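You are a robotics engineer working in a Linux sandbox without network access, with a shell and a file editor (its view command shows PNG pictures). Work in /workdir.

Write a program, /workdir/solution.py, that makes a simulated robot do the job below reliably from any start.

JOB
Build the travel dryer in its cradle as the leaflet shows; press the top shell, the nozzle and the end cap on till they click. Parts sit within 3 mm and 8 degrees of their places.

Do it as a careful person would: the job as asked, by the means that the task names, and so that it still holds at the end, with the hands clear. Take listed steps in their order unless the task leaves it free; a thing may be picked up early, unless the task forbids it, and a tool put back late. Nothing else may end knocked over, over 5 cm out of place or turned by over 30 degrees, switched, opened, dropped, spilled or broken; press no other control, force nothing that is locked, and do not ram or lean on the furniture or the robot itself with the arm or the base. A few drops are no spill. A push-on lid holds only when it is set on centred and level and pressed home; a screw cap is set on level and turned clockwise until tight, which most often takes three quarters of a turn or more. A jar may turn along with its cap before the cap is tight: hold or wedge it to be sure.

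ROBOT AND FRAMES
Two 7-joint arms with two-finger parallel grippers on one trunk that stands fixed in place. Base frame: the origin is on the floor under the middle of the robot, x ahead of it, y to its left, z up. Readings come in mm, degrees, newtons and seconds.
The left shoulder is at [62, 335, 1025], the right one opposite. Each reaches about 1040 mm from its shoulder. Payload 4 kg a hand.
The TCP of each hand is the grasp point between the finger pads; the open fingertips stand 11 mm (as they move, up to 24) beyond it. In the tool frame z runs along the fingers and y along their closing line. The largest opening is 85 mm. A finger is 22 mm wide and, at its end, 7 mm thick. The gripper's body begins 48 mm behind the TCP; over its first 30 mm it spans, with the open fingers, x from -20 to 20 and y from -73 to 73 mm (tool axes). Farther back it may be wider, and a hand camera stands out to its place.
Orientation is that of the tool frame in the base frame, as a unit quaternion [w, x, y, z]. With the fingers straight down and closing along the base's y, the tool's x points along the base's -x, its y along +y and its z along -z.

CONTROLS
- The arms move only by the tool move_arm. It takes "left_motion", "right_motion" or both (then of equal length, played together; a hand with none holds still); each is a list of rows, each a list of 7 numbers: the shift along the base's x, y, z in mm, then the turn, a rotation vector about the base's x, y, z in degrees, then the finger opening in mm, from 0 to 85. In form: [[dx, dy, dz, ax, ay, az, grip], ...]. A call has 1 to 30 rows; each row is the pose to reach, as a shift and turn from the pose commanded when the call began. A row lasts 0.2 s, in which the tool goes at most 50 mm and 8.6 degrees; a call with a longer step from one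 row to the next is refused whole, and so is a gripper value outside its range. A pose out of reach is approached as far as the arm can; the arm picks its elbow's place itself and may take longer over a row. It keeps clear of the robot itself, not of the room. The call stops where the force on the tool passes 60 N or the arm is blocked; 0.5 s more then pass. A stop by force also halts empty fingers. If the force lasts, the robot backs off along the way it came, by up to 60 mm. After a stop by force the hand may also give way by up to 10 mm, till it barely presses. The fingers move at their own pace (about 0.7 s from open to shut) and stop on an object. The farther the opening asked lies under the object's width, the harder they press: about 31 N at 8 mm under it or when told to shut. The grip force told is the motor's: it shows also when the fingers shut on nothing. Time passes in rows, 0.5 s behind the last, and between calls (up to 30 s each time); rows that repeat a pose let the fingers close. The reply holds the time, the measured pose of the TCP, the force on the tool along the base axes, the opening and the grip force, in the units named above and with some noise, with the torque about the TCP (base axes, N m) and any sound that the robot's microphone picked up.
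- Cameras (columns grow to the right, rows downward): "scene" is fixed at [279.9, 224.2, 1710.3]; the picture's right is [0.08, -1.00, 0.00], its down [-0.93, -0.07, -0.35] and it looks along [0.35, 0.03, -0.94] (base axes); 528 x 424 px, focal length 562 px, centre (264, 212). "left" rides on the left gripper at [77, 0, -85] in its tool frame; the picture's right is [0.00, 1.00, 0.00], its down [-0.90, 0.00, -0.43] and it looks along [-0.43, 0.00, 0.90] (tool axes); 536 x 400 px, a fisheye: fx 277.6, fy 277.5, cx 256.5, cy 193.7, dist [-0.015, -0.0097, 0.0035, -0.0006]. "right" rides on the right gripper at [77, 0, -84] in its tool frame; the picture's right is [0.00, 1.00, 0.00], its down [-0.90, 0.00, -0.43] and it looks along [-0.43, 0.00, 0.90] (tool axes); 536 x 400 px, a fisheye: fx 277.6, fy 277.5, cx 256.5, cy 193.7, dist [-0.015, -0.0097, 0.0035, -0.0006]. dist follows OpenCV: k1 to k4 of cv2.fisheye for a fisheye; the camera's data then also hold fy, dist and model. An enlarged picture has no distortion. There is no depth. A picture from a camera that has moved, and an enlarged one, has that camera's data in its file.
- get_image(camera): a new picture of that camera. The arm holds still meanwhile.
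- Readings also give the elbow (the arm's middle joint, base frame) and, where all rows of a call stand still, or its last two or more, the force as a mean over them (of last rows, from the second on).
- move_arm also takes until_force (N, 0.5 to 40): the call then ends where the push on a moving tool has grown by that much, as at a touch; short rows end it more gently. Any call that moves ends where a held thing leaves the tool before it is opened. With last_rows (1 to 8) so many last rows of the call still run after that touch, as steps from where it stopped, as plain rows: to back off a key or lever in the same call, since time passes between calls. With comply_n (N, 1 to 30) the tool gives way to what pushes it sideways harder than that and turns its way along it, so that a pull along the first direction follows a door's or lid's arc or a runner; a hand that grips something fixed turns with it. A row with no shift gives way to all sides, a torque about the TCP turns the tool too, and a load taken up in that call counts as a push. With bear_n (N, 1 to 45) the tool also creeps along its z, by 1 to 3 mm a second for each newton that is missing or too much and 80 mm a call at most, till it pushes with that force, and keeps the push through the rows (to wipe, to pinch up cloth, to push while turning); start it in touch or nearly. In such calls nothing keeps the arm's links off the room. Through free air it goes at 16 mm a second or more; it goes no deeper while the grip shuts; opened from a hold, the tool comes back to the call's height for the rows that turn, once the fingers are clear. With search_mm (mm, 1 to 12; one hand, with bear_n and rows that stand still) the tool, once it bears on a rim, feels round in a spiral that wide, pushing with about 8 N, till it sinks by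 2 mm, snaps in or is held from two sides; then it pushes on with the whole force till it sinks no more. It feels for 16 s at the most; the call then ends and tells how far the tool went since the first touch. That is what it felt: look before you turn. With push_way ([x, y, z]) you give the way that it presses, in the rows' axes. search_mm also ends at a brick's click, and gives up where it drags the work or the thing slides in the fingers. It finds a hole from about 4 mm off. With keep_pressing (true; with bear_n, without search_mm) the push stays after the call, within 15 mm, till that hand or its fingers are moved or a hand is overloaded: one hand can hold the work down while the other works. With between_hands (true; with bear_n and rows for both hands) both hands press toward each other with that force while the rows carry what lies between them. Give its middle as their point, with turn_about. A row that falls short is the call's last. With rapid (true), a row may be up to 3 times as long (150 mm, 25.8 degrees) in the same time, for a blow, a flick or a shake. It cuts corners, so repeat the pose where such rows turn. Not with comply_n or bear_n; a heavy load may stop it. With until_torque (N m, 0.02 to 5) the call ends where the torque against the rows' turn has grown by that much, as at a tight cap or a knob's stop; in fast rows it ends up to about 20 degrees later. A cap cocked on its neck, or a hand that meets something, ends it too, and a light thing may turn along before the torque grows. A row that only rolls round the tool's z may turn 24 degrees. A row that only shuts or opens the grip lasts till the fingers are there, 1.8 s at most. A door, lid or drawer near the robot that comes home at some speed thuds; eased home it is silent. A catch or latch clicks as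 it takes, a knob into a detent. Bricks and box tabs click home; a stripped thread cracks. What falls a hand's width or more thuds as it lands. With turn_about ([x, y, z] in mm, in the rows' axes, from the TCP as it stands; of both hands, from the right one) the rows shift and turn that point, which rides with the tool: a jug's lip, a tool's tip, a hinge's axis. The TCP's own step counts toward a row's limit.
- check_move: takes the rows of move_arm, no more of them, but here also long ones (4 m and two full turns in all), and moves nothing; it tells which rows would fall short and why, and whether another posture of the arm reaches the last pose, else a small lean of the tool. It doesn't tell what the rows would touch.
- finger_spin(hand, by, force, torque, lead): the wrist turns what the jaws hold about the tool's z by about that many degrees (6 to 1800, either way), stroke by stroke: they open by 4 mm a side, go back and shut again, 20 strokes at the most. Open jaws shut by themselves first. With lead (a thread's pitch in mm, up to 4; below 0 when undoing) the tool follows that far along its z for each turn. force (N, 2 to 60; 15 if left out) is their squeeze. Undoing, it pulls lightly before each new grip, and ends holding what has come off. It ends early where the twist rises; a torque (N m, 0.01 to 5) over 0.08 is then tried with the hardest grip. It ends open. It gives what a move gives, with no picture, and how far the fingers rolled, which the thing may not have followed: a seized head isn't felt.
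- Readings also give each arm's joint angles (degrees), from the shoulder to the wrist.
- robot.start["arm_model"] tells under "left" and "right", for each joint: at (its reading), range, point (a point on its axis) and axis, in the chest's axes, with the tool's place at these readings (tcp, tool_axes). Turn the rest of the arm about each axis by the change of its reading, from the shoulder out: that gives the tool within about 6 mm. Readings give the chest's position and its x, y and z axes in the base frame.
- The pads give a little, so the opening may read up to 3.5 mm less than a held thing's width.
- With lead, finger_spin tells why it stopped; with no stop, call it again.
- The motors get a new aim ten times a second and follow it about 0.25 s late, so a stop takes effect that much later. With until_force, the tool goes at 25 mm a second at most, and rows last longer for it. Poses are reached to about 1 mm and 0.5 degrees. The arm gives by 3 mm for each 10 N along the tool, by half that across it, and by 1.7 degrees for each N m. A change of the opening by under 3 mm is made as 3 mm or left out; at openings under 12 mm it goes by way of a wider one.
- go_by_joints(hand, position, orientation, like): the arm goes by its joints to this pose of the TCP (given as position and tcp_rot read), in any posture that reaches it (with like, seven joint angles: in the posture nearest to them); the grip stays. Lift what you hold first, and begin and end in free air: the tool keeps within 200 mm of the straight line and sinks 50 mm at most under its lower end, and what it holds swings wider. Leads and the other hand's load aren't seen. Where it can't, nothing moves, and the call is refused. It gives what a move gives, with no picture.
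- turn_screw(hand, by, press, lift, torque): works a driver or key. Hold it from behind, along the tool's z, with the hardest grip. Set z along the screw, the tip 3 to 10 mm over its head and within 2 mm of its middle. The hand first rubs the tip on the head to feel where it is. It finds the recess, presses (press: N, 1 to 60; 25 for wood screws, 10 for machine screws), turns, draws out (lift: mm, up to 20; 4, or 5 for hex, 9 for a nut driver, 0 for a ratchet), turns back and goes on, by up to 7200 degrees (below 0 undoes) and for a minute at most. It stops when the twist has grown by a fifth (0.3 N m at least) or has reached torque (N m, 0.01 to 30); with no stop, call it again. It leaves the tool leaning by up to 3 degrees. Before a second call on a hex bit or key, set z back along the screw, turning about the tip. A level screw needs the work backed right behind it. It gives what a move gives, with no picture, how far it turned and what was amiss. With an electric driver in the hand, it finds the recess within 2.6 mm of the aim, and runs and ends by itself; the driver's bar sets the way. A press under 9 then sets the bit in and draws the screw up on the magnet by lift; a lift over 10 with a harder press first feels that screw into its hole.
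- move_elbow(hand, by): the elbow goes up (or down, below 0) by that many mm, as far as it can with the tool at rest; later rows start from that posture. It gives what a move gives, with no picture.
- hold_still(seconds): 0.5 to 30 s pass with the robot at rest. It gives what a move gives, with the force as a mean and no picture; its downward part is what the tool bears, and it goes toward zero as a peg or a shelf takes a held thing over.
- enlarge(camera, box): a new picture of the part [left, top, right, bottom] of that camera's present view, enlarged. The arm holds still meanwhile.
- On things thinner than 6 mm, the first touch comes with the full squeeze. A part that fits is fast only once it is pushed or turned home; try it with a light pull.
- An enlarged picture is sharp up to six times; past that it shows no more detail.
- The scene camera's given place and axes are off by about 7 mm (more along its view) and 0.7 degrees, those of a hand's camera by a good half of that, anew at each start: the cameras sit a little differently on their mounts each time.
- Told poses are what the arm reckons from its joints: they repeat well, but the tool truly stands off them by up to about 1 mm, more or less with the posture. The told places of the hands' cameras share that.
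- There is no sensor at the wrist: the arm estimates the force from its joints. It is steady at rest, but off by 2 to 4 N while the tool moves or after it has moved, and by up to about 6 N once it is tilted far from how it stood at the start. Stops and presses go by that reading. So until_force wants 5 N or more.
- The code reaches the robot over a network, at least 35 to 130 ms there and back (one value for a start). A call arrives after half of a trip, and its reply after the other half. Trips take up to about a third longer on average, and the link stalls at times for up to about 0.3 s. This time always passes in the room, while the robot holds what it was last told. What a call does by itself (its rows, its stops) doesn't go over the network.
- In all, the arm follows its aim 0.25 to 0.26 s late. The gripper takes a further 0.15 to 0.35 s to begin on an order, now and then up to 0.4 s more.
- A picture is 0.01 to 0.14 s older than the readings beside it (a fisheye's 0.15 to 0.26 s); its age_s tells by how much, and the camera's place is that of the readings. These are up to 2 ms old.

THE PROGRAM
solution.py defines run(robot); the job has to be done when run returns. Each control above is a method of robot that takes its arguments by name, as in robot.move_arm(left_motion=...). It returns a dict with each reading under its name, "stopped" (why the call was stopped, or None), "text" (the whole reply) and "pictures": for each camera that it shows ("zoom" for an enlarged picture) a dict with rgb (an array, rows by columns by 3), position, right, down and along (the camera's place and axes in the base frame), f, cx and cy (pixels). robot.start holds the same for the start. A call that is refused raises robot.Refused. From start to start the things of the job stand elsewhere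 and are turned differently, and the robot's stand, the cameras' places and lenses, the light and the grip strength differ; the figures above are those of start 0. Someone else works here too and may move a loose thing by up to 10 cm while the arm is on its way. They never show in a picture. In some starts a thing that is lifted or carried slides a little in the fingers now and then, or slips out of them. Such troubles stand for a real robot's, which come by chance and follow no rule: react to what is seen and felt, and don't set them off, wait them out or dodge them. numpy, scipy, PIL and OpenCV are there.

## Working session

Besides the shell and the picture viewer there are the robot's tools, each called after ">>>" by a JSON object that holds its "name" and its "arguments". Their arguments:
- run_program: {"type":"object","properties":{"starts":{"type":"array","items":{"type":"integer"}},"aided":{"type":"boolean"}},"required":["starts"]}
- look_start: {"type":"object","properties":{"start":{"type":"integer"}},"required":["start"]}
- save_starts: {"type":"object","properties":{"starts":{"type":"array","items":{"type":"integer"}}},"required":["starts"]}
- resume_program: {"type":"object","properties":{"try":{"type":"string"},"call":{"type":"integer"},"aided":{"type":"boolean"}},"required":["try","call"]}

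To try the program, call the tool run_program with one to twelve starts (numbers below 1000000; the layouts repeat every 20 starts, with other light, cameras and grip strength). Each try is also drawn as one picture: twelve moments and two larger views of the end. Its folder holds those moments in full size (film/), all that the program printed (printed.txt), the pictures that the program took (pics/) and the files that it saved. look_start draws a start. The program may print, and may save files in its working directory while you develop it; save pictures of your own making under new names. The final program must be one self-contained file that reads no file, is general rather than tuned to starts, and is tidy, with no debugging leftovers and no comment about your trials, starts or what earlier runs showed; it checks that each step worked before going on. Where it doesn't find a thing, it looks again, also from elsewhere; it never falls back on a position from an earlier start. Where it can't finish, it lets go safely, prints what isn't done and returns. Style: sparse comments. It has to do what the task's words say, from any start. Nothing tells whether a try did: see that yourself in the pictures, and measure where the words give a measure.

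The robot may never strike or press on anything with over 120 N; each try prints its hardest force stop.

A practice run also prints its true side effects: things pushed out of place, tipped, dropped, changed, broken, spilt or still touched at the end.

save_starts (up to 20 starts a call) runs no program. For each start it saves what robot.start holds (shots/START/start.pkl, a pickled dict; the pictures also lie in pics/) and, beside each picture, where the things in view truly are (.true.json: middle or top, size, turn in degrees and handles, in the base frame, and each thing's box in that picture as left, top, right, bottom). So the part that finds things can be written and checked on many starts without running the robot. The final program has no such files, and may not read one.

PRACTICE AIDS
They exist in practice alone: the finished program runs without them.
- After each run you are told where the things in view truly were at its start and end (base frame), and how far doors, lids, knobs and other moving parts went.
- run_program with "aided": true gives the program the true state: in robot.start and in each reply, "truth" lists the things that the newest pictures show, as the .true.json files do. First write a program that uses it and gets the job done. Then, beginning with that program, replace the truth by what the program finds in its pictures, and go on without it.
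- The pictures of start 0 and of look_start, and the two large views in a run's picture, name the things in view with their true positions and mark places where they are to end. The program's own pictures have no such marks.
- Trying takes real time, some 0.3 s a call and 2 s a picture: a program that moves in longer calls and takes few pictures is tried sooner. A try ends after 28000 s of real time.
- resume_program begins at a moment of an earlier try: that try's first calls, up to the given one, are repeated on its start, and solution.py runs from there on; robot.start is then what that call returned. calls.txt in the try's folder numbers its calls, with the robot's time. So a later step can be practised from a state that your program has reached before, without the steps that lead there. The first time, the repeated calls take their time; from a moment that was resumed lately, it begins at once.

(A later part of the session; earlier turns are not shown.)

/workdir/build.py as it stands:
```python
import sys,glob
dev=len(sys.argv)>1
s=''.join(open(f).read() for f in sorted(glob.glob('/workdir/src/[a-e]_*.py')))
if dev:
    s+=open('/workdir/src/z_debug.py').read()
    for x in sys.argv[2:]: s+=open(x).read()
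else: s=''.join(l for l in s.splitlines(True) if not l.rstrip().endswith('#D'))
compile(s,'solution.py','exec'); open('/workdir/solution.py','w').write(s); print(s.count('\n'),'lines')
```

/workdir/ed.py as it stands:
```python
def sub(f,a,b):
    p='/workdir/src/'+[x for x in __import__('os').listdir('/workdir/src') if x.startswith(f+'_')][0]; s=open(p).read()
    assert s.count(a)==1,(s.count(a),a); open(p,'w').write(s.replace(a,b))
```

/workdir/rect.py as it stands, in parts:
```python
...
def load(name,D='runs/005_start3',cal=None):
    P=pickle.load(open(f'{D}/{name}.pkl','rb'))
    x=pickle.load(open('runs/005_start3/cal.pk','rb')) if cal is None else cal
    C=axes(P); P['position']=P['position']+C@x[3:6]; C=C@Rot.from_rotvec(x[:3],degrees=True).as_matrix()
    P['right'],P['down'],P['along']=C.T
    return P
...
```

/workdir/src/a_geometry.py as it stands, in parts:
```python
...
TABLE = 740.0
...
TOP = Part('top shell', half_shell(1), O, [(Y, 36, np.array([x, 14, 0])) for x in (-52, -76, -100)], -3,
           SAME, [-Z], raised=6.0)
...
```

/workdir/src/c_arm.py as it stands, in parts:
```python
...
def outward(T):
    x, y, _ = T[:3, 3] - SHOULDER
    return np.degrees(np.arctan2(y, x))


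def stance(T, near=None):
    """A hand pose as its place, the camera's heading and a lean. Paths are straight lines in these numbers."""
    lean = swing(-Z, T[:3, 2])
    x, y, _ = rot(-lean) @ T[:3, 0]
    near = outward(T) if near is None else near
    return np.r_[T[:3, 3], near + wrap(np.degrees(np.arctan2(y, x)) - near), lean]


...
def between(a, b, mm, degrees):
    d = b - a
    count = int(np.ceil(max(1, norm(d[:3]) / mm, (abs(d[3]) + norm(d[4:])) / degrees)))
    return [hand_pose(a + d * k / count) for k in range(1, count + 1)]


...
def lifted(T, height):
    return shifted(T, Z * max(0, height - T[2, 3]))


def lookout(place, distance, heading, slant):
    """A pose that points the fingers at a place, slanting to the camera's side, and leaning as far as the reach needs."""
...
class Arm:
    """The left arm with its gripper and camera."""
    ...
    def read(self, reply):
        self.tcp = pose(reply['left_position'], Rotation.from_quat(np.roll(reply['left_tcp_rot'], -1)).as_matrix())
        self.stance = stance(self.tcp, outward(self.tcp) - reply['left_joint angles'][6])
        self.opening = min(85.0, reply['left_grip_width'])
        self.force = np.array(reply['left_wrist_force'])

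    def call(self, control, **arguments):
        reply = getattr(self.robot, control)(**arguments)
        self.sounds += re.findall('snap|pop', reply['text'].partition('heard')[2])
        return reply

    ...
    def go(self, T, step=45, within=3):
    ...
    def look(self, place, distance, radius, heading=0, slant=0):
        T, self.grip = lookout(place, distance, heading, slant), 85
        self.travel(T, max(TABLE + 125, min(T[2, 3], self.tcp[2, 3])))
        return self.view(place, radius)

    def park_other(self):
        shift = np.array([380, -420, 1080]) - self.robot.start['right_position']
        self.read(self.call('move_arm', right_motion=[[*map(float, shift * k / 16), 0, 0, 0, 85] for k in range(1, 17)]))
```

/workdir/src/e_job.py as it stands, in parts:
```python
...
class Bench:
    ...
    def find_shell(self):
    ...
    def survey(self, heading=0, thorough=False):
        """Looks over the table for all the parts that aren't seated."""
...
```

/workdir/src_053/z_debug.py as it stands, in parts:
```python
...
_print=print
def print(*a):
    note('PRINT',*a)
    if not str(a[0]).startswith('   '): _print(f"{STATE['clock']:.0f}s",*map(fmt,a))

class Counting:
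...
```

```bash
cd /workdir && cat > x5.py <<'E'

def run(robot):
    r=robot.hold_still(seconds=.5); _print(r['text'])
    S=pickle.load(open('/workdir/shots/3/start.pkl','rb')); robot=Counting(robot); robot.start=S
    arm=Arm(robot); arm.read(r)
    T=lookout(np.array([688.4,52.9,740]),220,0,0); _print(stance(T),arm.stance)
    poses=between(arm.stance,stance(T),45,8)
    rows=[[*map(float,row),85] for row in arm.rows(poses+[poses[-1]])]
    _print(robot.check_move(left_motion=rows)['text'])
    r=robot.move_arm(left_motion=rows); _print(r['text'])
E
python3 build.py dev x5.py
```

```text
1780 lines
```

>>> {"name": "resume_program", "arguments": {"try": "055_start103", "call": 10}}

```text
start 103: the program ran to its end; ended at 24 s after 3 calls; force stops 0; side effects: none; picture: runs/056_start103/film.png
truly, at the start (base frame, mm): heater middle [766.0, 425.0, 760.0], turned 152.0 degrees; fan motor middle [830.0, 521.0, 760.0], turned -130.0 degrees; mouth grille middle [682.0, 420.0, 761.0], turned 0.0 degrees; intake screen middle [682.0, 500.0, 764.0], turned 0.0 degrees; cold shot button middle [623.0, 182.0, 750.0], turned -84.0 degrees; switch block middle [568.0, 178.0, 750.0], turned 60.0 degrees; capacitor middle [593.0, 11.0, 750.0], turned -13.0 degrees; cord inlet middle [562.0, 288.0, 750.0], turned 100.0 degrees; top shell middle [730.0, 98.0, 763.0], turned -90.0 degrees; slim nozzle middle [596.0, 410.0, 766.0], turned 90.0 degrees; end cap middle [595.0, 511.0, 769.0], turned 180.0 degrees; new fan middle [668.0, -53.0, 752.0], turned -90.0 degrees; filter cap middle [728.0, -188.0, 884.0], turned -25.0 degrees; bottom shell middle [690.0, 293.0, 771.0], turned -90.0 degrees; blow-dryer body middle [749.0, -142.0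, 813.0], turned -25.0 degrees
truly, at the end (base frame, mm): heater middle [766.0, 425.0, 760.0], turned 152.0 degrees; fan motor middle [830.0, 521.0, 760.0], turned -130.0 degrees; mouth grille middle [682.0, 420.0, 761.0], turned 0.0 degrees; intake screen middle [682.0, 500.0, 764.0], turned 0.0 degrees; cold shot button middle [623.0, 182.0, 750.0], turned -84.0 degrees; switch block middle [568.0, 178.0, 750.0], turned 60.0 degrees; capacitor middle [593.0, 11.0, 750.0], turned -13.0 degrees; cord inlet middle [562.0, 288.0, 750.0], turned 100.0 degrees; top shell middle [730.0, 98.0, 763.0], turned -90.0 degrees; slim nozzle middle [596.0, 410.0, 766.0], turned 90.0 degrees; end cap middle [595.0, 511.0, 769.0], turned 180.0 degrees; bottom shell middle [690.0, 293.0, 771.0], turned -90.0 degrees; new fan middle [668.0, -53.0, 752.0], turned -90.0 degrees; travel dryer leaflet middle [939.0, 255.0, 873.0], turned -91.0 degrees; filter cap middle [728.0, -188.0, 884.0], turned -25.0 degrees; blow-dryer body middle [749.0, -142.0, 813.0], turned -25.0 degrees
clock: 21.4
left_position: [688.4, 252.5, 960.2]
left_tcp_rot: [0.001, 1.0, 0.003, 0.0]
left_wrist_force: [0.5, -0.2, -1.4]
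left_mean force: [0.5, -0.25, -1.4]
left_wrist_torque: [-0.09, 0.11, 0.13]
left_grip_width: 85.1
left_gripper_force: 0.1
left_joint angles: [171.8, -53.2, 141.1, 46.8, 30.1, 87.5, -19.3]
left_elbow: [393.2, 361.0, 1279.9]
right_position: [380.1, -419.6, 1080.5]
right_tcp_rot: [0.0, 0.0, 1.0, 0.0]
right_wrist_force: [1.4, -0.4, -2.2]
right_mean force: [1.36, -0.42, -2.18]
right_wrist_torque: [0.21, 0.36, -0.08]
right_grip_width: 85.1
right_gripper_force: 0.1
right_joint angles: [-74.4, 40.0, -106.7, 95.5, 38.3, 96.4, 148.0]
right_elbow: [118.0, -589.9, 1351.0]
chest position: [-0.0, 0.1, 1024.7]
chest axes: [[1.0, 0.0, 0.0], [0.0, 1.0, 0.0], [0.0, 0.0, 1.0]]
[674.40710542  59.20171705 959.46409106   0.          -1.64252388
  -3.64720651   0.        ] [ 6.88400000e+02  2.52500000e+02  9.60200000e+02  3.43773646e-01
 -1.14590490e-01 -3.43771469e-04  0.00000000e+00]
left hand would fall short: row 4, 5, 6 (row 4: joint 1 at its end (1 is at the shoulder); short by 31.0 mm and 0.0 degrees; another posture of the arm reaches the last pose)
clock: 23.9
left_position: [678.4, 128.8, 959.0]
left_tcp_rot: [0.011, 1.0, 0.001, 0.025]
left_wrist_force: [0.6, -1.3, -2.3]
left_wrist_torque: [0.11, 0.19, 0.01]
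left_grip_width: 85.1
left_gripper_force: 0.0
left_joint angles: [175.2, -68.7, 89.5, 47.5, 75.4, 101.5, -44.6]
left_elbow: [448.9, 350.9, 1182.9]
left hand out of reach, approached as far as the arm can: row 4 (row 4: joint 1 at its end (1 is at the shoulder); short by 31.0 mm and 0.0 degrees)
right_position: [380.1, -419.7, 1080.5]
right_tcp_rot: [0.0, 0.0, 1.0, 0.0]
right_wrist_force: [1.0, -0.7, -1.8]
right_wrist_torque: [0.25, 0.37, -0.03]
right_grip_width: 85.1
right_gripper_force: 0.1
right_joint angles: [-74.4, 40.0, -106.7, 95.5, 38.3, 96.4, 148.0]
right_elbow: [118.0, -589.9, 1351.0]
left joints allow a turn about the tool's z of: [220.0, -130.0]
chest position: [-0.0, 0.1, 1024.7]
chest axes: [[1.0, 0.0, 0.0], [0.0, 1.0, 0.0], [0.0, 0.0, 1.0]]
```

```bash
cd /workdir && cat > x5.py <<'E'

def run(robot):
    _print(robot.start['left_position'],robot.start['left_tcp_rot'],robot.start['left_joint angles'])
    read0=Arm.read
    def read(self,reply):
        read0(self,reply); _print(np.round(self.stance).tolist(),reply['left_joint angles'],reply['left_elbow'])
    Arm.read=read
    robot=Counting(robot); arm=Arm(robot); arm.park_other()
    arm.view=lambda *a:None
    for p,d in (((680,300,740),220),((698,293,785),125),((688,458,740),220),((688,253,740),220),((688,53,740),220)):
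        try: arm.look(np.array(p,float),d,0)
        except Mishap as e: _print(e)
E
python3 build.py dev x5.py
```

```text
1782 lines
```

>>> {"name": "run_program", "arguments": {"starts": [103,3,17], "aided": true}}

```text
start 103: the program ran to its end; ended at 23 s after 11 calls; force stops 0; side effects: none; picture: runs/057_start103/film.png
truly, at the start (base frame, mm): heater middle [766.0, 425.0, 760.0], turned 152.0 degrees; fan motor middle [830.0, 521.0, 760.0], turned -130.0 degrees; mouth grille middle [682.0, 420.0, 761.0], turned 0.0 degrees; intake screen middle [682.0, 500.0, 764.0], turned 0.0 degrees; cold shot button middle [623.0, 182.0, 750.0], turned -84.0 degrees; switch block middle [568.0, 178.0, 750.0], turned 60.0 degrees; capacitor middle [593.0, 11.0, 750.0], turned -13.0 degrees; cord inlet middle [562.0, 288.0, 750.0], turned 100.0 degrees; top shell middle [730.0, 98.0, 763.0], turned -90.0 degrees; slim nozzle middle [596.0, 410.0, 766.0], turned 90.0 degrees; end cap middle [595.0, 511.0, 769.0], turned 180.0 degrees; new fan middle [668.0, -53.0, 752.0], turned -90.0 degrees; filter cap middle [728.0, -188.0, 884.0], turned -25.0 degrees; bottom shell middle [690.0, 293.0, 771.0], turned -90.0 degrees; blow-dryer body middle [749.0, -142.0, 813.0], turned -25.0 degrees
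truly, at the end (base frame, mm): heater middle [766.0, 425.0, 760.0], turned 152.0 degrees; fan motor middle [830.0, 521.0, 760.0], turned -130.0 degrees; mouth grille middle [682.0, 420.0, 761.0], turned 0.0 degrees; intake screen middle [682.0, 500.0, 764.0], turned 0.0 degrees; cold shot button middle [623.0, 182.0, 750.0], turned -84.0 degrees; switch block middle [568.0, 178.0, 750.0], turned 60.0 degrees; capacitor middle [593.0, 11.0, 750.0], turned -13.0 degrees; cord inlet middle [562.0, 288.0, 750.0], turned 100.0 degrees; top shell middle [730.0, 98.0, 763.0], turned -90.0 degrees; slim nozzle middle [596.0, 410.0, 766.0], turned 90.0 degrees; end cap middle [595.0, 511.0, 769.0], turned 180.0 degrees; bottom shell middle [690.0, 293.0, 771.0], turned -90.0 degrees; new fan middle [668.0, -53.0, 752.0], turned -90.0 degrees; travel dryer leaflet middle [939.0, 255.0, 873.0], turned -91.0 degrees; filter cap middle [728.0, -188.0, 884.0], turned -25.0 degrees; blow-dryer body middle [749.0, -142.0, 813.0], turned -25.0 degrees
[416.6, 349.4, 1075.9] [0.0, 0.0, 1.0, 0.0] [118.3, -43.3, 71.5, 95.5, 41.1, 98.4, 134.2]
[417.0, 349.0, 1076.0, -180.0, 0.0, -0.0, 0.0] [118.3, -43.3, 71.5, 95.5, 41.1, 98.4, 134.2] [204.1, 576.0, 1334.9]
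[417.0, 349.0, 1076.0, -180.0, 0.0, -0.0, 0.0] [118.4, -43.3, 71.5, 95.5, 41.1, 98.4, 134.2] [204.1, 576.0, 1334.9]
[645.0, 307.0, 975.0, -23.0, -0.0, -0.0, 0.0] [160.1, -47.0, 133.5, 60.8, 32.2, 83.7, 3.8] [352.1, 418.1, 1314.9]
[680.0, 300.0, 960.0, -0.0, 0.0, 0.0, -0.0] [166.4, -51.6, 140.5, 50.5, 30.0, 86.2, -15.8] [382.0, 391.2, 1288.9]
[698.0, 292.0, 909.0, -0.0, -0.0, -0.0, 0.0] [167.1, -56.1, 140.4, 51.4, 32.3, 81.2, -17.2] [401.9, 391.0, 1263.1]
[688.0, 459.0, 961.0, 0.0, 0.0, -0.0, 0.0] [153.9, -54.5, 140.7, 43.8, 31.0, 88.9, -0.1] [373.0, 465.0, 1272.2]
[688.0, 253.0, 960.0, 0.0, 0.0, 0.0, -0.0] [172.0, -53.1, 141.4, 46.9, 30.1, 87.4, -19.2] [393.1, 359.9, 1280.0]
[679.0, 134.0, 960.0, 0.0, -1.0, -2.0, 0.0] [175.3, -68.0, 91.7, 46.5, 73.6, 101.4, -43.5] [447.0, 349.9, 1187.9]
[679.0, 132.0, 959.0, 0.0, -1.0, -3.0, 0.0] [175.4, -67.1, 94.1, 46.6, 71.4, 100.2, -43.2] [445.0, 349.0, 1193.9]
[678.0, 130.0, 960.0, 0.0, -1.0, -2.0, 0.0] [175.4, -67.7, 92.6, 46.6, 72.4, 100.8, -43.5] [446.0, 349.1, 1191.0]
[678.0, 129.0, 960.0, 0.0, -1.0, -2.0, 0.0] [175.5, -67.6, 92.6, 46.6, 72.4, 100.8, -43.6] [446.0, 348.1, 1190.9]
[677.0, 129.0, 960.0, 0.0, -1.0, -2.0, 0.0] [175.6, -67.6, 92.7, 46.6, 72.4, 100.7, -43.7] [446.0, 348.1, 1190.9]
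the hand fell short (out of reach)

start 3: the program ran to its end; ended at 18 s after 7 calls; force stops 0; side effects: none; picture: runs/057_start3/film.png
truly, at the start (base frame, mm): heater middle [765.0, 425.0, 760.0], turned 152.0 degrees; fan motor middle [830.0, 521.0, 760.0], turned -130.0 degrees; mouth grille middle [682.0, 420.0, 761.0], turned 0.0 degrees; intake screen middle [682.0, 500.0, 764.0], turned 0.0 degrees; cold shot button middle [623.0, 182.0, 750.0], turned -84.0 degrees; switch block middle [568.0, 179.0, 750.0], turned 60.0 degrees; capacitor middle [593.0, 11.0, 750.0], turned -13.0 degrees; cord inlet middle [561.0, 288.0, 750.0], turned 100.0 degrees; top shell middle [730.0, 98.0, 763.0], turned -90.0 degrees; slim nozzle middle [596.0, 410.0, 766.0], turned 90.0 degrees; end cap middle [595.0, 511.0, 769.0], turned 180.0 degrees; bottom shell middle [690.0, 293.0, 771.0], turned -90.0 degrees; filter cap middle [728.0, -188.0, 884.0], turned -25.0 degrees; lint basket middle [728.0, -188.0, 883.0], turned -90.0 degrees
truly, at the end (base frame, mm): heater middle [765.0, 425.0, 760.0], turned 152.0 degrees; fan motor middle [830.0, 521.0, 760.0], turned -130.0 degrees; mouth grille middle [682.0, 420.0, 761.0], turned 0.0 degrees; intake screen middle [682.0, 500.0, 764.0], turned 0.0 degrees; cold shot button middle [623.0, 182.0, 750.0], turned -84.0 degrees; switch block middle [568.0, 179.0, 750.0], turned 60.0 degrees; capacitor middle [593.0, 11.0, 750.0], turned -13.0 degrees; cord inlet middle [561.0, 288.0, 750.0], turned 100.0 degrees; top shell middle [730.0, 98.0, 763.0], turned -90.0 degrees; slim nozzle middle [596.0, 410.0, 766.0], turned 90.0 degrees; end cap middle [595.0, 511.0, 769.0], turned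 180.0 degrees; new fan middle [668.0, -53.0, 752.0], turned -90.0 degrees; filter cap middle [728.0, -188.0, 884.0], turned -25.0 degrees; lint basket middle [728.0, -188.0, 883.0], turned -90.0 degrees; blow-dryer body middle [750.0, -142.0, 813.0], turned -25.0 degrees; bottom shell middle [690.0, 293.0, 771.0], turned -90.0 degrees
[428.9, 458.0, 1062.7] [0.001, 0.0, 1.0, 0.001] [-0.6, 11.4, 23.2, 91.3, -4.5, 78.1, -155.6]
[429.0, 458.0, 1063.0, 180.0, 0.0, -0.0, 0.0] [-0.6, 11.4, 23.2, 91.3, -4.5, 78.1, -155.6] [144.9, 337.0, 1437.1]
[429.0, 458.0, 1063.0, 180.0, 0.0, -0.0, 0.0] [-0.7, 11.4, 23.2, 91.3, -4.6, 78.2, -155.6] [146.1, 337.0, 1436.9]
[647.0, 321.0, 973.0, 23.0, 0.0, 0.0, -0.0] [-3.5, 42.1, -9.5, 58.6, 6.6, 79.9, -28.1] [340.1, 352.8, 1338.0]
[680.0, 300.0, 961.0, -0.0, -0.0, -0.0, 0.0] [-3.4, 48.2, -15.6, 49.8, 11.4, 83.0, -8.5] [371.9, 353.9, 1306.0]
[697.0, 293.0, 909.0, 0.0, 0.0, -0.0, 0.0] [-2.2, 52.7, -14.7, 50.1, 12.1, 78.3, -9.5] [393.0, 348.0, 1281.1]
[688.0, 458.0, 960.0, -0.0, -0.0, 0.0, 0.0] [-16.3, 52.4, -14.3, 41.1, 11.1, 87.7, 7.3] [378.0, 429.0, 1283.1]
[688.0, 253.0, 960.0, -0.0, 0.0, -0.0, 0.0] [1.7, 50.2, -15.0, 45.9, 11.8, 84.9, -12.5] [382.2, 326.1, 1296.1]
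[674.0, 58.0, 960.0, 0.0, -1.0, -4.0, 0.0] [19.8, 53.5, -13.4, 38.7, 11.2, 84.4, -28.2] [380.0, 221.0, 1276.2]

start 17: the program ran to its end; ended at 19 s after 7 calls; force stops 0; side effects: none; picture: runs/057_start17/film.png
truly, at the start (base frame, mm): heater middle [776.0, 407.0, 760.0], turned -174.0 degrees; fan motor middle [748.0, 513.0, 760.0], turned -109.0 degrees; mouth grille middle [682.0, 420.0, 761.0], turned 0.0 degrees; intake screen middle [682.0, 500.0, 764.0], turned 0.0 degrees; cold shot button middle [577.0, 315.0, 750.0], turned -89.0 degrees; switch block middle [569.0, 230.0, 750.0], turned 105.0 degrees; capacitor middle [717.0, 448.0, 750.0], turned 174.0 degrees; cord inlet middle [558.0, 94.0, 750.0], turned -162.0 degrees; top shell middle [677.0, 88.0, 761.0], turned -89.0 degrees; slim nozzle middle [596.0, 410.0, 766.0], turned 90.0 degrees; end cap middle [595.0, 511.0, 769.0], turned 180.0 degrees; new fan middle [668.0, -53.0, 752.0], turned -90.0 degrees
truly, at the end (base frame, mm): heater middle [776.0, 407.0, 760.0], turned -174.0 degrees; fan motor middle [748.0, 513.0, 760.0], turned -109.0 degrees; mouth grille middle [682.0, 420.0, 761.0], turned 0.0 degrees; intake screen middle [682.0, 500.0, 764.0], turned 0.0 degrees; cold shot button middle [577.0, 315.0, 750.0], turned -89.0 degrees; switch block middle [569.0, 230.0, 750.0], turned 105.0 degrees; capacitor middle [717.0, 448.0, 750.0], turned 174.0 degrees; cord inlet middle [558.0, 94.0, 750.0], turned -162.0 degrees; top shell middle [677.0, 88.0, 761.0], turned -89.0 degrees; slim nozzle middle [596.0, 410.0, 766.0], turned 90.0 degrees; end cap middle [595.0, 511.0, 769.0], turned 180.0 degrees; new fan middle [668.0, -53.0, 752.0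], turned -90.0 degrees; filter cap middle [728.0, -188.0, 884.0], turned -25.0 degrees; blow-dryer body middle [749.0, -142.0, 813.0], turned -25.0 degrees; bottom shell middle [690.0, 293.0, 771.0], turned -90.0 degrees; travel dryer leaflet middle [933.0, 301.0, 873.0], turned -88.0 degrees
[384.4, 495.6, 1112.3] [0.0, 0.0, 1.0, 0.0] [-1.0, 6.8, 30.6, 87.7, -3.5, 86.3, -148.4]
[384.0, 496.0, 1112.0, 180.0, 0.0, -0.0, 0.0] [-1.0, 6.8, 30.6, 87.7, -3.5, 86.3, -148.4] [113.1, 336.8, 1441.9]
[384.0, 496.0, 1112.0, 180.0, 0.0, -0.0, 0.0] [-1.0, 6.8, 30.5, 87.8, -3.5, 86.3, -148.4] [113.1, 336.8, 1441.9]
[642.0, 326.0, 980.0, 24.0, 0.0, -0.0, 0.0] [-1.0, 40.4, -3.1, 60.0, 2.2, 79.6, -25.4] [331.8, 340.3, 1346.1]
[680.0, 300.0, 960.0, -0.0, 0.0, 0.0, -0.0] [-0.3, 47.8, -7.8, 49.6, 5.8, 83.1, -5.3] [371.0, 337.1, 1307.9]
[697.0, 293.0, 910.0, 0.0, -0.0, -0.0, 0.0] [0.4, 52.1, -7.3, 50.1, 5.8, 77.9, -6.4] [392.1, 333.0, 1283.9]
[689.0, 458.0, 960.0, -0.0, -0.0, 0.0, 0.0] [-13.9, 51.7, -7.1, 41.5, 5.5, 87.2, 9.6] [378.9, 415.0, 1285.9]
[687.0, 253.0, 960.0, 0.0, 0.0, -0.0, 0.0] [4.6, 49.5, -6.4, 46.3, 4.9, 84.3, -9.6] [378.8, 310.2, 1299.1]
[674.0, 59.0, 960.0, -0.0, -1.0, -4.0, 0.0] [21.4, 53.4, -7.6, 38.4, 6.3, 84.6, -25.9] [375.9, 211.8, 1276.1]
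```

>>> {"name": "save_starts", "arguments": {"starts": [200,201,202,203,204,205,206,207,208,209,210,211,212,213,214,215,216,217,218,219]}}

```text
shots/200: start.pkl, pics/000_scene.true.json, pics/000_right.true.json, pics/000_left.true.json
shots/201: start.pkl, pics/000_scene.true.json, pics/000_right.true.json, pics/000_left.true.json
shots/202: start.pkl, pics/000_scene.true.json, pics/000_right.true.json, pics/000_left.true.json
shots/203: start.pkl, pics/000_scene.true.json, pics/000_right.true.json, pics/000_left.true.json
shots/204: start.pkl, pics/000_scene.true.json, pics/000_right.true.json, pics/000_left.true.json
shots/205: start.pkl, pics/000_scene.true.json, pics/000_right.true.json, pics/000_left.true.json
shots/206: start.pkl, pics/000_scene.true.json, pics/000_right.true.json, pics/000_left.true.json
shots/207: start.pkl, pics/000_scene.true.json, pics/000_right.true.json, pics/000_left.true.json
shots/208: start.pkl, pics/000_scene.true.json, pics/000_right.true.json, pics/000_left.true.json
shots/209: start.pkl, pics/000_scene.true.json, pics/000_right.true.json, pics/000_left.true.json
shots/210: start.pkl, pics/000_scene.true.json, pics/000_right.true.json, pics/000_left.true.json
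shots/211: start.pkl, pics/000_scene.true.json, pics/000_right.true.json, pics/000_left.true.json
shots/212: start.pkl, pics/000_scene.true.json, pics/000_right.true.json, pics/000_left.true.json
shots/213: start.pkl, pics/000_scene.true.json, pics/000_right.true.json, pics/000_left.true.json
shots/214: start.pkl, pics/000_scene.true.json, pics/000_right.true.json, pics/000_left.true.json
shots/215: start.pkl, pics/000_scene.true.json, pics/000_right.true.json, pics/000_left.true.json
shots/216: start.pkl, pics/000_scene.true.json, pics/000_right.true.json, pics/000_left.true.json
shots/217: start.pkl, pics/000_scene.true.json, pics/000_right.true.json, pics/000_left.true.json
shots/218: start.pkl, pics/000_scene.true.json, pics/000_right.true.json, pics/000_left.true.json
shots/219: start.pkl, pics/000_scene.true.json, pics/000_right.true.json, pics/000_left.true.json
```

>>> {"name": "save_starts", "arguments": {"starts": [220,221,222,223,224,225,226,227,228,229,230,231,232,233,234,235,236,237,238,239]}}

```text
shots/220: start.pkl, pics/000_scene.true.json, pics/000_right.true.json, pics/000_left.true.json
shots/221: start.pkl, pics/000_scene.true.json, pics/000_right.true.json, pics/000_left.true.json
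shots/222: start.pkl, pics/000_scene.true.json, pics/000_right.true.json, pics/000_left.true.json
shots/223: start.pkl, pics/000_scene.true.json, pics/000_right.true.json, pics/000_left.true.json
shots/224: start.pkl, pics/000_scene.true.json, pics/000_right.true.json, pics/000_left.true.json
shots/225: start.pkl, pics/000_scene.true.json, pics/000_right.true.json, pics/000_left.true.json
shots/226: start.pkl, pics/000_scene.true.json, pics/000_right.true.json, pics/000_left.true.json
shots/227: start.pkl, pics/000_scene.true.json, pics/000_right.true.json, pics/000_left.true.json
shots/228: start.pkl, pics/000_scene.true.json, pics/000_right.true.json, pics/000_left.true.json
shots/229: start.pkl, pics/000_scene.true.json, pics/000_right.true.json, pics/000_left.true.json
shots/230: start.pkl, pics/000_scene.true.json, pics/000_right.true.json, pics/000_left.true.json
shots/231: start.pkl, pics/000_scene.true.json, pics/000_right.true.json, pics/000_left.true.json
shots/232: start.pkl, pics/000_scene.true.json, pics/000_right.true.json, pics/000_left.true.json
shots/233: start.pkl, pics/000_scene.true.json, pics/000_right.true.json, pics/000_left.true.json
shots/234: start.pkl, pics/000_scene.true.json, pics/000_right.true.json, pics/000_left.true.json
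shots/235: start.pkl, pics/000_scene.true.json, pics/000_right.true.json, pics/000_left.true.json
shots/236: start.pkl, pics/000_scene.true.json, pics/000_right.true.json, pics/000_left.true.json
shots/237: start.pkl, pics/000_scene.true.json, pics/000_right.true.json, pics/000_left.true.json
shots/238: start.pkl, pics/000_scene.true.json, pics/000_right.true.json, pics/000_left.true.json
shots/239: start.pkl, pics/000_scene.true.json, pics/000_right.true.json, pics/000_left.true.json
```

>>> {"name": "save_starts", "arguments": {"starts": [240,241,242,243,244,245,246,247,248,249,250,251,252,253,254,255,256,257,258,259]}}

```text
shots/240: start.pkl, pics/000_scene.true.json, pics/000_right.true.json, pics/000_left.true.json
shots/241: start.pkl, pics/000_scene.true.json, pics/000_right.true.json, pics/000_left.true.json
shots/242: start.pkl, pics/000_scene.true.json, pics/000_right.true.json, pics/000_left.true.json
shots/243: start.pkl, pics/000_scene.true.json, pics/000_right.true.json, pics/000_left.true.json
shots/244: start.pkl, pics/000_scene.true.json, pics/000_right.true.json, pics/000_left.true.json
shots/245: start.pkl, pics/000_scene.true.json, pics/000_right.true.json, pics/000_left.true.json
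shots/246: start.pkl, pics/000_scene.true.json, pics/000_right.true.json, pics/000_left.true.json
shots/247: start.pkl, pics/000_scene.true.json, pics/000_right.true.json, pics/000_left.true.json
shots/248: start.pkl, pics/000_scene.true.json, pics/000_right.true.json, pics/000_left.true.json
shots/249: start.pkl, pics/000_scene.true.json, pics/000_right.true.json, pics/000_left.true.json
shots/250: start.pkl, pics/000_scene.true.json, pics/000_right.true.json, pics/000_left.true.json
shots/251: start.pkl, pics/000_scene.true.json, pics/000_right.true.json, pics/000_left.true.json
shots/252: start.pkl, pics/000_scene.true.json, pics/000_right.true.json, pics/000_left.true.json
shots/253: start.pkl, pics/000_scene.true.json, pics/000_right.true.json, pics/000_left.true.json
shots/254: start.pkl, pics/000_scene.true.json, pics/000_right.true.json, pics/000_left.true.json
shots/255: start.pkl, pics/000_scene.true.json, pics/000_right.true.json, pics/000_left.true.json
shots/256: start.pkl, pics/000_scene.true.json, pics/000_right.true.json, pics/000_left.true.json
shots/257: start.pkl, pics/000_scene.true.json, pics/000_right.true.json, pics/000_left.true.json
shots/258: start.pkl, pics/000_scene.true.json, pics/000_right.true.json, pics/000_left.true.json
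shots/259: start.pkl, pics/000_scene.true.json, pics/000_right.true.json, pics/000_left.true.json
```

```bash
cd /workdir && python3 - <<'E'
import pickle,numpy as np,glob
r=lambda v:[int(round(x)) for x in v]
for k in range(200,260):
    S=pickle.load(open(f'shots/{k}/start.pkl','rb'))
    print(k,r(S['left_position']), np.round(S['left_tcp_rot'],1).tolist(), r(S['left_joint angles']),'|',r(S['right_position']),r(S['right_joint angles']), r(S['chest position']) if np.abs(np.array(S['chest position'])-[0,0,1025]).max()>1 else '')
E
```

```text
200 [526, 544, 1003] [0.0, 0.0, 1.0, 0.0] [-4, 32, 36, 76, -19, 78, -140] | [376, -7, 1042] [44, 20, -2, 82, 1, 78, 134] 
201 [439, 320, 1079] [0.0, -0.0, 1.0, -0.0] [-52, 29, -83, 88, 29, 88, 148] | [375, -22, 1088] [43, 18, -1, 78, 0, 85, 136] 
202 [524, 436, 1066] [0.0, 0.0, 1.0, -0.0] [17, 28, 51, 75, -21, 87, -148] | [376, 14, 1111] [48, 21, 1, 68, 0, 91, 133] 
203 [499, 571, 1019] [0.0, 0.0, 1.0, 0.0] [-7, 30, 37, 76, -18, 80, -136] | [376, 19, 1068] [48, 22, 0, 75, 0, 83, 132] 
204 [404, 409, 1113] [0.0, 0.0, 1.0, 0.0] [38, 7, 59, 90, -6, 86, -159] | [515, -468, 1046] [16, 29, 55, 78, -24, 84, -142] 
205 [359, 514, 1046] [0.0, 0.0, 1.0, 0.0] [-2, 7, 34, 100, -4, 74, -143] | [376, 16, 1033] [48, 23, 1, 80, 0, 77, 133] 
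206 [481, 441, 1039] [0.0, 0.0, 1.0, 0.0] [9, 19, 34, 87, -11, 77, -154] | [377, 5, 1076] [49, 21, 4, 76, -2, 84, 135] 
207 [476, 583, 1013] [0.0, 0.0, 1.0, 0.0] [-12, 27, 31, 80, -14, 76, -136] | [376, -23, 1034] [42, 19, -3, 86, 1, 75, 135] 
208 [430, 435, 1094] [0.0, 0.0, 1.0, 0.0] [10, 10, 32, 88, -6, 84, -158] | [376, 22, 1041] [48, 23, 0, 78, 0, 79, 132] 
209 [494, 504, 1014] [-0.0, -0.0, 1.0, 0.0] [6, 27, 43, 84, -18, 76, -141] | [376, 17, 1090] [48, 22, 1, 71, 0, 87, 133] 
210 [448, 439, 1102] [-0.0, 0.0, 1.0, 0.0] [16, 14, 42, 83, -9, 86, -154] | [375, 28, 1076] [48, 23, 0, 72, 0, 85, 131] 
211 [438, 570, 1047] [0.0, 0.0, 1.0, -0.0] [-13, 20, 28, 83, -10, 79, -138] | [513, -474, 1052] [16, 30, 57, 78, -24, 86, -141] 
212 [472, 557, 1024] [0.0, 0.0, 1.0, 0.0] [-6, 25, 36, 82, -15, 77, -137] | [375, -27, 1064] [40, 18, -5, 82, 1, 81, 135] 
213 [504, 439, 1042] [0.0, -0.0, 1.0, 0.0] [26, 30, 66, 83, -28, 84, -140] | [375, -23, 1049] [42, 18, -3, 83, 1, 78, 135] 
214 [490, 510, 1021] [0.0, 0.0, 1.0, 0.0] [5, 26, 44, 84, -18, 77, -140] | [507, -491, 1003] [10, 29, 48, 84, -22, 76, -140] 
215 [480, 585, 1082] [0.0, 0.0, 1.0, -0.0] [-12, 26, 33, 69, -14, 89, -137] | [376, 4, 1090] [49, 20, 4, 73, -1, 86, 135] 
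216 [469, 416, 1008] [0.0, 0.0, 1.0, 0.0] [27, 23, 56, 95, -20, 73, -147] | [376, -7, 1093] [47, 19, 2, 75, -1, 86, 135] 
217 [344, 490, 1009] [-0.0, 0.0, 1.0, 0.0] [-4, 5, 28, 109, -2, 67, -147] | [374, 41, 1090] [50, 24, 1, 68, 0, 88, 131] 
218 [360, 520, 1108] [0.0, 0.0, 1.0, 0.0] [-9, 6, 27, 90, -2, 85, -144] | [373, 51, 1020] [52, 26, 3, 77, -1, 77, 130] 
219 [540, 524, 1002] [-0.0, 0.0, 1.0, -0.0] [3, 35, 45, 75, -24, 80, -139] | [376, 1, 1092] [45, 20, -1, 74, 0, 86, 134] 
220 [462, 424, 1107] [0.0, 0.0, 1.0, 0.0] [34, 23, 73, 81, -22, 92, -143] | [375, -28, 1020] [41, 19, -4, 88, 1, 73, 135] 
221 [434, 326, 1068] [0.0, 0.0, 1.0, 0.0] [-42, 16, -56, 91, 13, 80, 166] | [374, -42, 1024] [37, 18, -7, 90, 2, 73, 135] 
222 [459, 427, 1082] [0.0, 0.0, 1.0, 0.0] [34, 23, 72, 86, -22, 87, -143] | [457, -51, 1017] [25, 26, -16, 78, 7, 76, 139] 
223 [461, 426, 1077] [0.0, 0.0, 1.0, 0.0] [24, 17, 51, 86, -13, 83, -152] | [375, 33, 1051] [49, 24, 0, 75, 0, 81, 131] 
224 [353, 480, 1006] [0.0, 0.0, 1.0, 0.0] [-2, 6, 28, 109, -3, 66, -149] | [515, -467, 1025] [17, 30, 56, 82, -25, 81, -141] 
225 [403, 480, 1089] [0.0, 0.0, 1.0, 0.0] [19, 11, 52, 90, -8, 83, -146] | [455, 67, 1066] [46, 36, 1, 52, -1, 92, 135] 
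226 [427, 459, 1088] [0.0, 0.0, 1.0, 0.0] [-2, 11, 21, 88, -4, 83, -156] | [376, -8, 1066] [45, 20, 0, 79, 0, 82, 134] 
227 [469, 513, 1039] [0.0, 0.0, 1.0, 0.0] [2, 22, 39, 85, -14, 78, -142] | [509, -486, 1012] [12, 30, 50, 83, -23, 78, -140] 
228 [490, 458, 1036] [0.0, 0.0, 1.0, 0.0] [13, 23, 44, 85, -16, 78, -148] | [376, -11, 1002] [44, 21, -1, 88, 0, 70, 134] 
229 [500, 562, 1034] [0.0, 0.0, 1.0, 0.0] [-6, 29, 37, 75, -17, 82, -138] | [456, -54, 1009] [26, 26, -14, 80, 6, 74, 140] 
230 [451, 435, 1050] [-0.0, 0.0, 1.0, 0.0] [37, 29, 82, 92, -28, 85, -134] | [376, -9, 1074] [46, 19, 1, 78, 0, 83, 135] 
231 [390, 490, 1108] [-0.0, 0.0, 1.0, 0.0] [20, 10, 56, 88, -8, 86, -144] | [376, -6, 1030] [43, 21, -4, 84, 1, 75, 133] 
232 [503, 522, 982] [0.0, 0.0, 1.0, 0.0] [0, 29, 38, 85, -18, 72, -140] | [504, -499, 1038] [10, 28, 51, 80, -22, 82, -140] 
233 [529, 535, 1021] [0.0, 0.0, 1.0, 0.0] [-5, 31, 33, 73, -16, 80, -143] | [376, 19, 1036] [47, 23, 0, 79, 0, 78, 132] 
234 [469, 416, 1098] [-0.0, 0.0, 1.0, 0.0] [23, 18, 50, 81, -13, 87, -154] | [376, 2, 1046] [47, 21, 1, 81, 0, 78, 134] 
235 [433, 454, 1103] [0.0, 0.0, 1.0, 0.0] [28, 16, 64, 85, -14, 88, -145] | [377, -4, 1057] [48, 20, 3, 80, -1, 80, 135] 
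236 [514, 550, 1014] [0.0, 0.0, 1.0, 0.0] [-1, 32, 42, 76, -21, 80, -137] | [504, -499, 1051] [10, 28, 52, 78, -22, 85, -139] 
237 [430, 552, 1112] [0.0, 0.0, 1.0, 0.0] [-3, 18, 41, 76, -12, 90, -138] | [374, 34, 1047] [50, 24, 2, 76, -1, 80, 132] 
238 [455, 600, 1098] [0.0, 0.0, 1.0, 0.0] [-16, 24, 31, 69, -12, 90, -135] | [372, 49, 1093] [51, 25, 1, 66, 0, 89, 130] 
239 [446, 519, 1099] [0.0, 0.0, 1.0, 0.0] [-2, 17, 35, 79, -10, 87, -144] | [376, 6, 1063] [46, 21, 0, 77, 0, 82, 133] 
240 [462, 424, 1045] [0.0, 0.0, 1.0, 0.0] [34, 24, 69, 91, -23, 81, -142] | [376, -1, 1089] [47, 20, 1, 74, 0, 86, 134] 
241 [464, 422, 1031] [0.0, 0.0, 1.0, 0.0] [23, 19, 50, 92, -15, 76, -151] | [486, -540, 1025] [-2, 26, 39, 81, -16, 78, -139] 
242 [461, 485, 1091] [0.0, 0.0, 1.0, 0.0] [15, 21, 54, 80, -17, 87, -142] | [376, -19, 1098] [44, 18, 0, 75, 0, 87, 136] 
243 [525, 536, 1024] [0.0, 0.0, 1.0, 0.0] [1, 32, 44, 74, -22, 82, -138] | [375, -28, 1060] [40, 18, -4, 83, 1, 80, 135] 
244 [414, 534, 1112] [0.0, 0.0, 1.0, 0.0] [0, 14, 41, 81, -9, 88, -140] | [515, -467, 983] [16, 32, 54, 87, -27, 75, -139] 
245 [423, 474, 1091] [0.0, 0.0, 1.0, 0.0] [14, 12, 46, 87, -9, 84, -148] | [374, 44, 1036] [52, 25, 4, 76, -2, 79, 132] 
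246 [470, 415, 1068] [-0.0, 0.0, 1.0, 0.0] [35, 24, 71, 86, -23, 86, -144] | [376, -10, 1066] [46, 19, 1, 79, 0, 81, 135] 
247 [421, 539, 1112] [0.0, 0.0, 1.0, 0.0] [-6, 15, 32, 79, -8, 88, -142] | [375, 31, 1047] [51, 24, 4, 76, -2, 80, 132] 
248 [409, 494, 1102] [0.0, 0.0, 1.0, 0.0] [9, 11, 44, 86, -8, 85, -146] | [374, 30, 1087] [50, 23, 2, 70, -1, 87, 132] 
249 [535, 516, 1024] [0.0, 0.0, 1.0, 0.0] [4, 33, 47, 74, -24, 83, -140] | [375, -29, 1018] [40, 19, -4, 89, 1, 72, 135] 
250 [386, 524, 1112] [0.0, 0.0, 1.0, 0.0] [-2, 9, 35, 85, -5, 87, -143] | [515, -466, 1041] [14, 28, 51, 79, -22, 83, -144] 
251 [463, 527, 1092] [0.0, 0.0, 1.0, 0.0] [10, 24, 57, 77, -20, 90, -135] | [375, -14, 1095] [47, 18, 3, 75, -1, 86, 136] 
252 [405, 479, 1112] [0.0, 0.0, 1.0, 0.0] [7, 9, 37, 86, -5, 87, -150] | [376, -23, 1052] [40, 19, -5, 83, 2, 78, 134] 
253 [449, 418, 1060] [0.0, -0.0, 1.0, -0.0] [13, 13, 34, 91, -8, 78, -159] | [376, 16, 1103] [50, 21, 4, 69, -1, 89, 134] 
254 [433, 480, 1062] [0.0, 0.0, 1.0, 0.0] [26, 20, 67, 90, -18, 82, -137] | [374, 40, 1049] [50, 24, 1, 74, 0, 81, 131] 
255 [512, 551, 1037] [0.0, 0.0, 1.0, 0.0] [-4, 30, 38, 73, -18, 83, -139] | [376, 11, 1047] [46, 22, -1, 79, 0, 79, 133] 
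256 [483, 401, 1008] [0.0, 0.0, 1.0, 0.0] [32, 26, 62, 93, -24, 75, -146] | [376, -1, 1096] [45, 20, -1, 73, 0, 87, 134] 
257 [409, 606, 1005] [0.0, 0.0, 1.0, 0.0] [-28, 21, 16, 89, -6, 71, -136] | [376, 14, 1059] [47, 22, 0, 77, 0, 81, 133] 
258 [300, 452, 1060] [-0.0, 0.0, 1.0, -0.0] [-37, -5, -9, 108, -1, 76, -152] | [376, 28, 1106] [49, 23, 1, 67, 0, 90, 132] 
259 [418, 468, 1095] [0.0, -0.0, 1.0, 0.0] [31, 16, 69, 88, -15, 86, -142] | [376, -2, 1103] [47, 20, 2, 72, -1, 88, 135] 
```

```bash
cd /workdir && cp -r src src_057 && python3 - <<'E'
from ed import sub
sub('c','''        self.stance = stance(self.tcp, outward(self.tcp) - reply['left_joint angles'][6])
''','''        self.joints = reply['left_joint angles']
        self.stance = stance(self.tcp, outward(self.tcp) - self.joints[6])
''')
sub('c','''    def park_other(self):
''','''    def straighten(self):
        """Brings the empty hand to a free place, with the arm in the posture for which its reach is reckoned."""
        for place in [520, 340, 1060], [440, 440, 1120], [600, 400, 1120]:
            with suppress(self.robot.Refused):
                return self.read(self.call('go_by_joints', hand='left', position=place, orientation=[0, 1, 0, 0],
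                                           like=[0, 27, 0, 77, 0, 76, 0]))

    def park_other(self):
''')
sub('e','''        self.arm.park_other()
        bench.find_shell()
        bench.survey()
        while''','''        self.arm.park_other()
        self.arm.straighten()
        while''')
sub('e','''                if part is TOP and self.doubtful and''','''                if not bench.first_views:
                    bench.find_shell()
                    bench.survey()
                elif part is TOP and self.doubtful and''')
sub('e','''        arm.go(lifted(arm.tcp, TABLE + 125), 25, 25)
''','''        arm.go(lifted(arm.tcp, TABLE + 125), 25, 25)
        if abs(arm.joints[0]) > 100 or arm.joints[1] < 0:
            arm.go(lifted(arm.tcp, TABLE + 250), 45, 100)
            arm.straighten()
''')
sub('e',"if steps[part] > 14:","if steps[part] > 15:")
E
cat > x5.py <<'E'

def run(robot):
    _print(robot.start['left_position'],robot.start['left_tcp_rot'],robot.start['left_joint angles'])
    read0=Arm.read
    def read(self,reply):
        read0(self,reply); _print(np.round(self.stance).tolist(),reply['left_joint angles'],reply['left_elbow'],reply['clock'],reply.get('stopped'))
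    Arm.read=read
    robot=Counting(robot); arm=Arm(robot); arm.park_other(); arm.straighten()
    arm.view=lambda *a:None
    for p,d in (((680,300,740),220),((688,53,740),220)):
        try: arm.look(np.array(p,float),d,0)
        except Mishap as e: _print(e)
E
python3 build.py dev x5.py
```

```text
1795 lines
```

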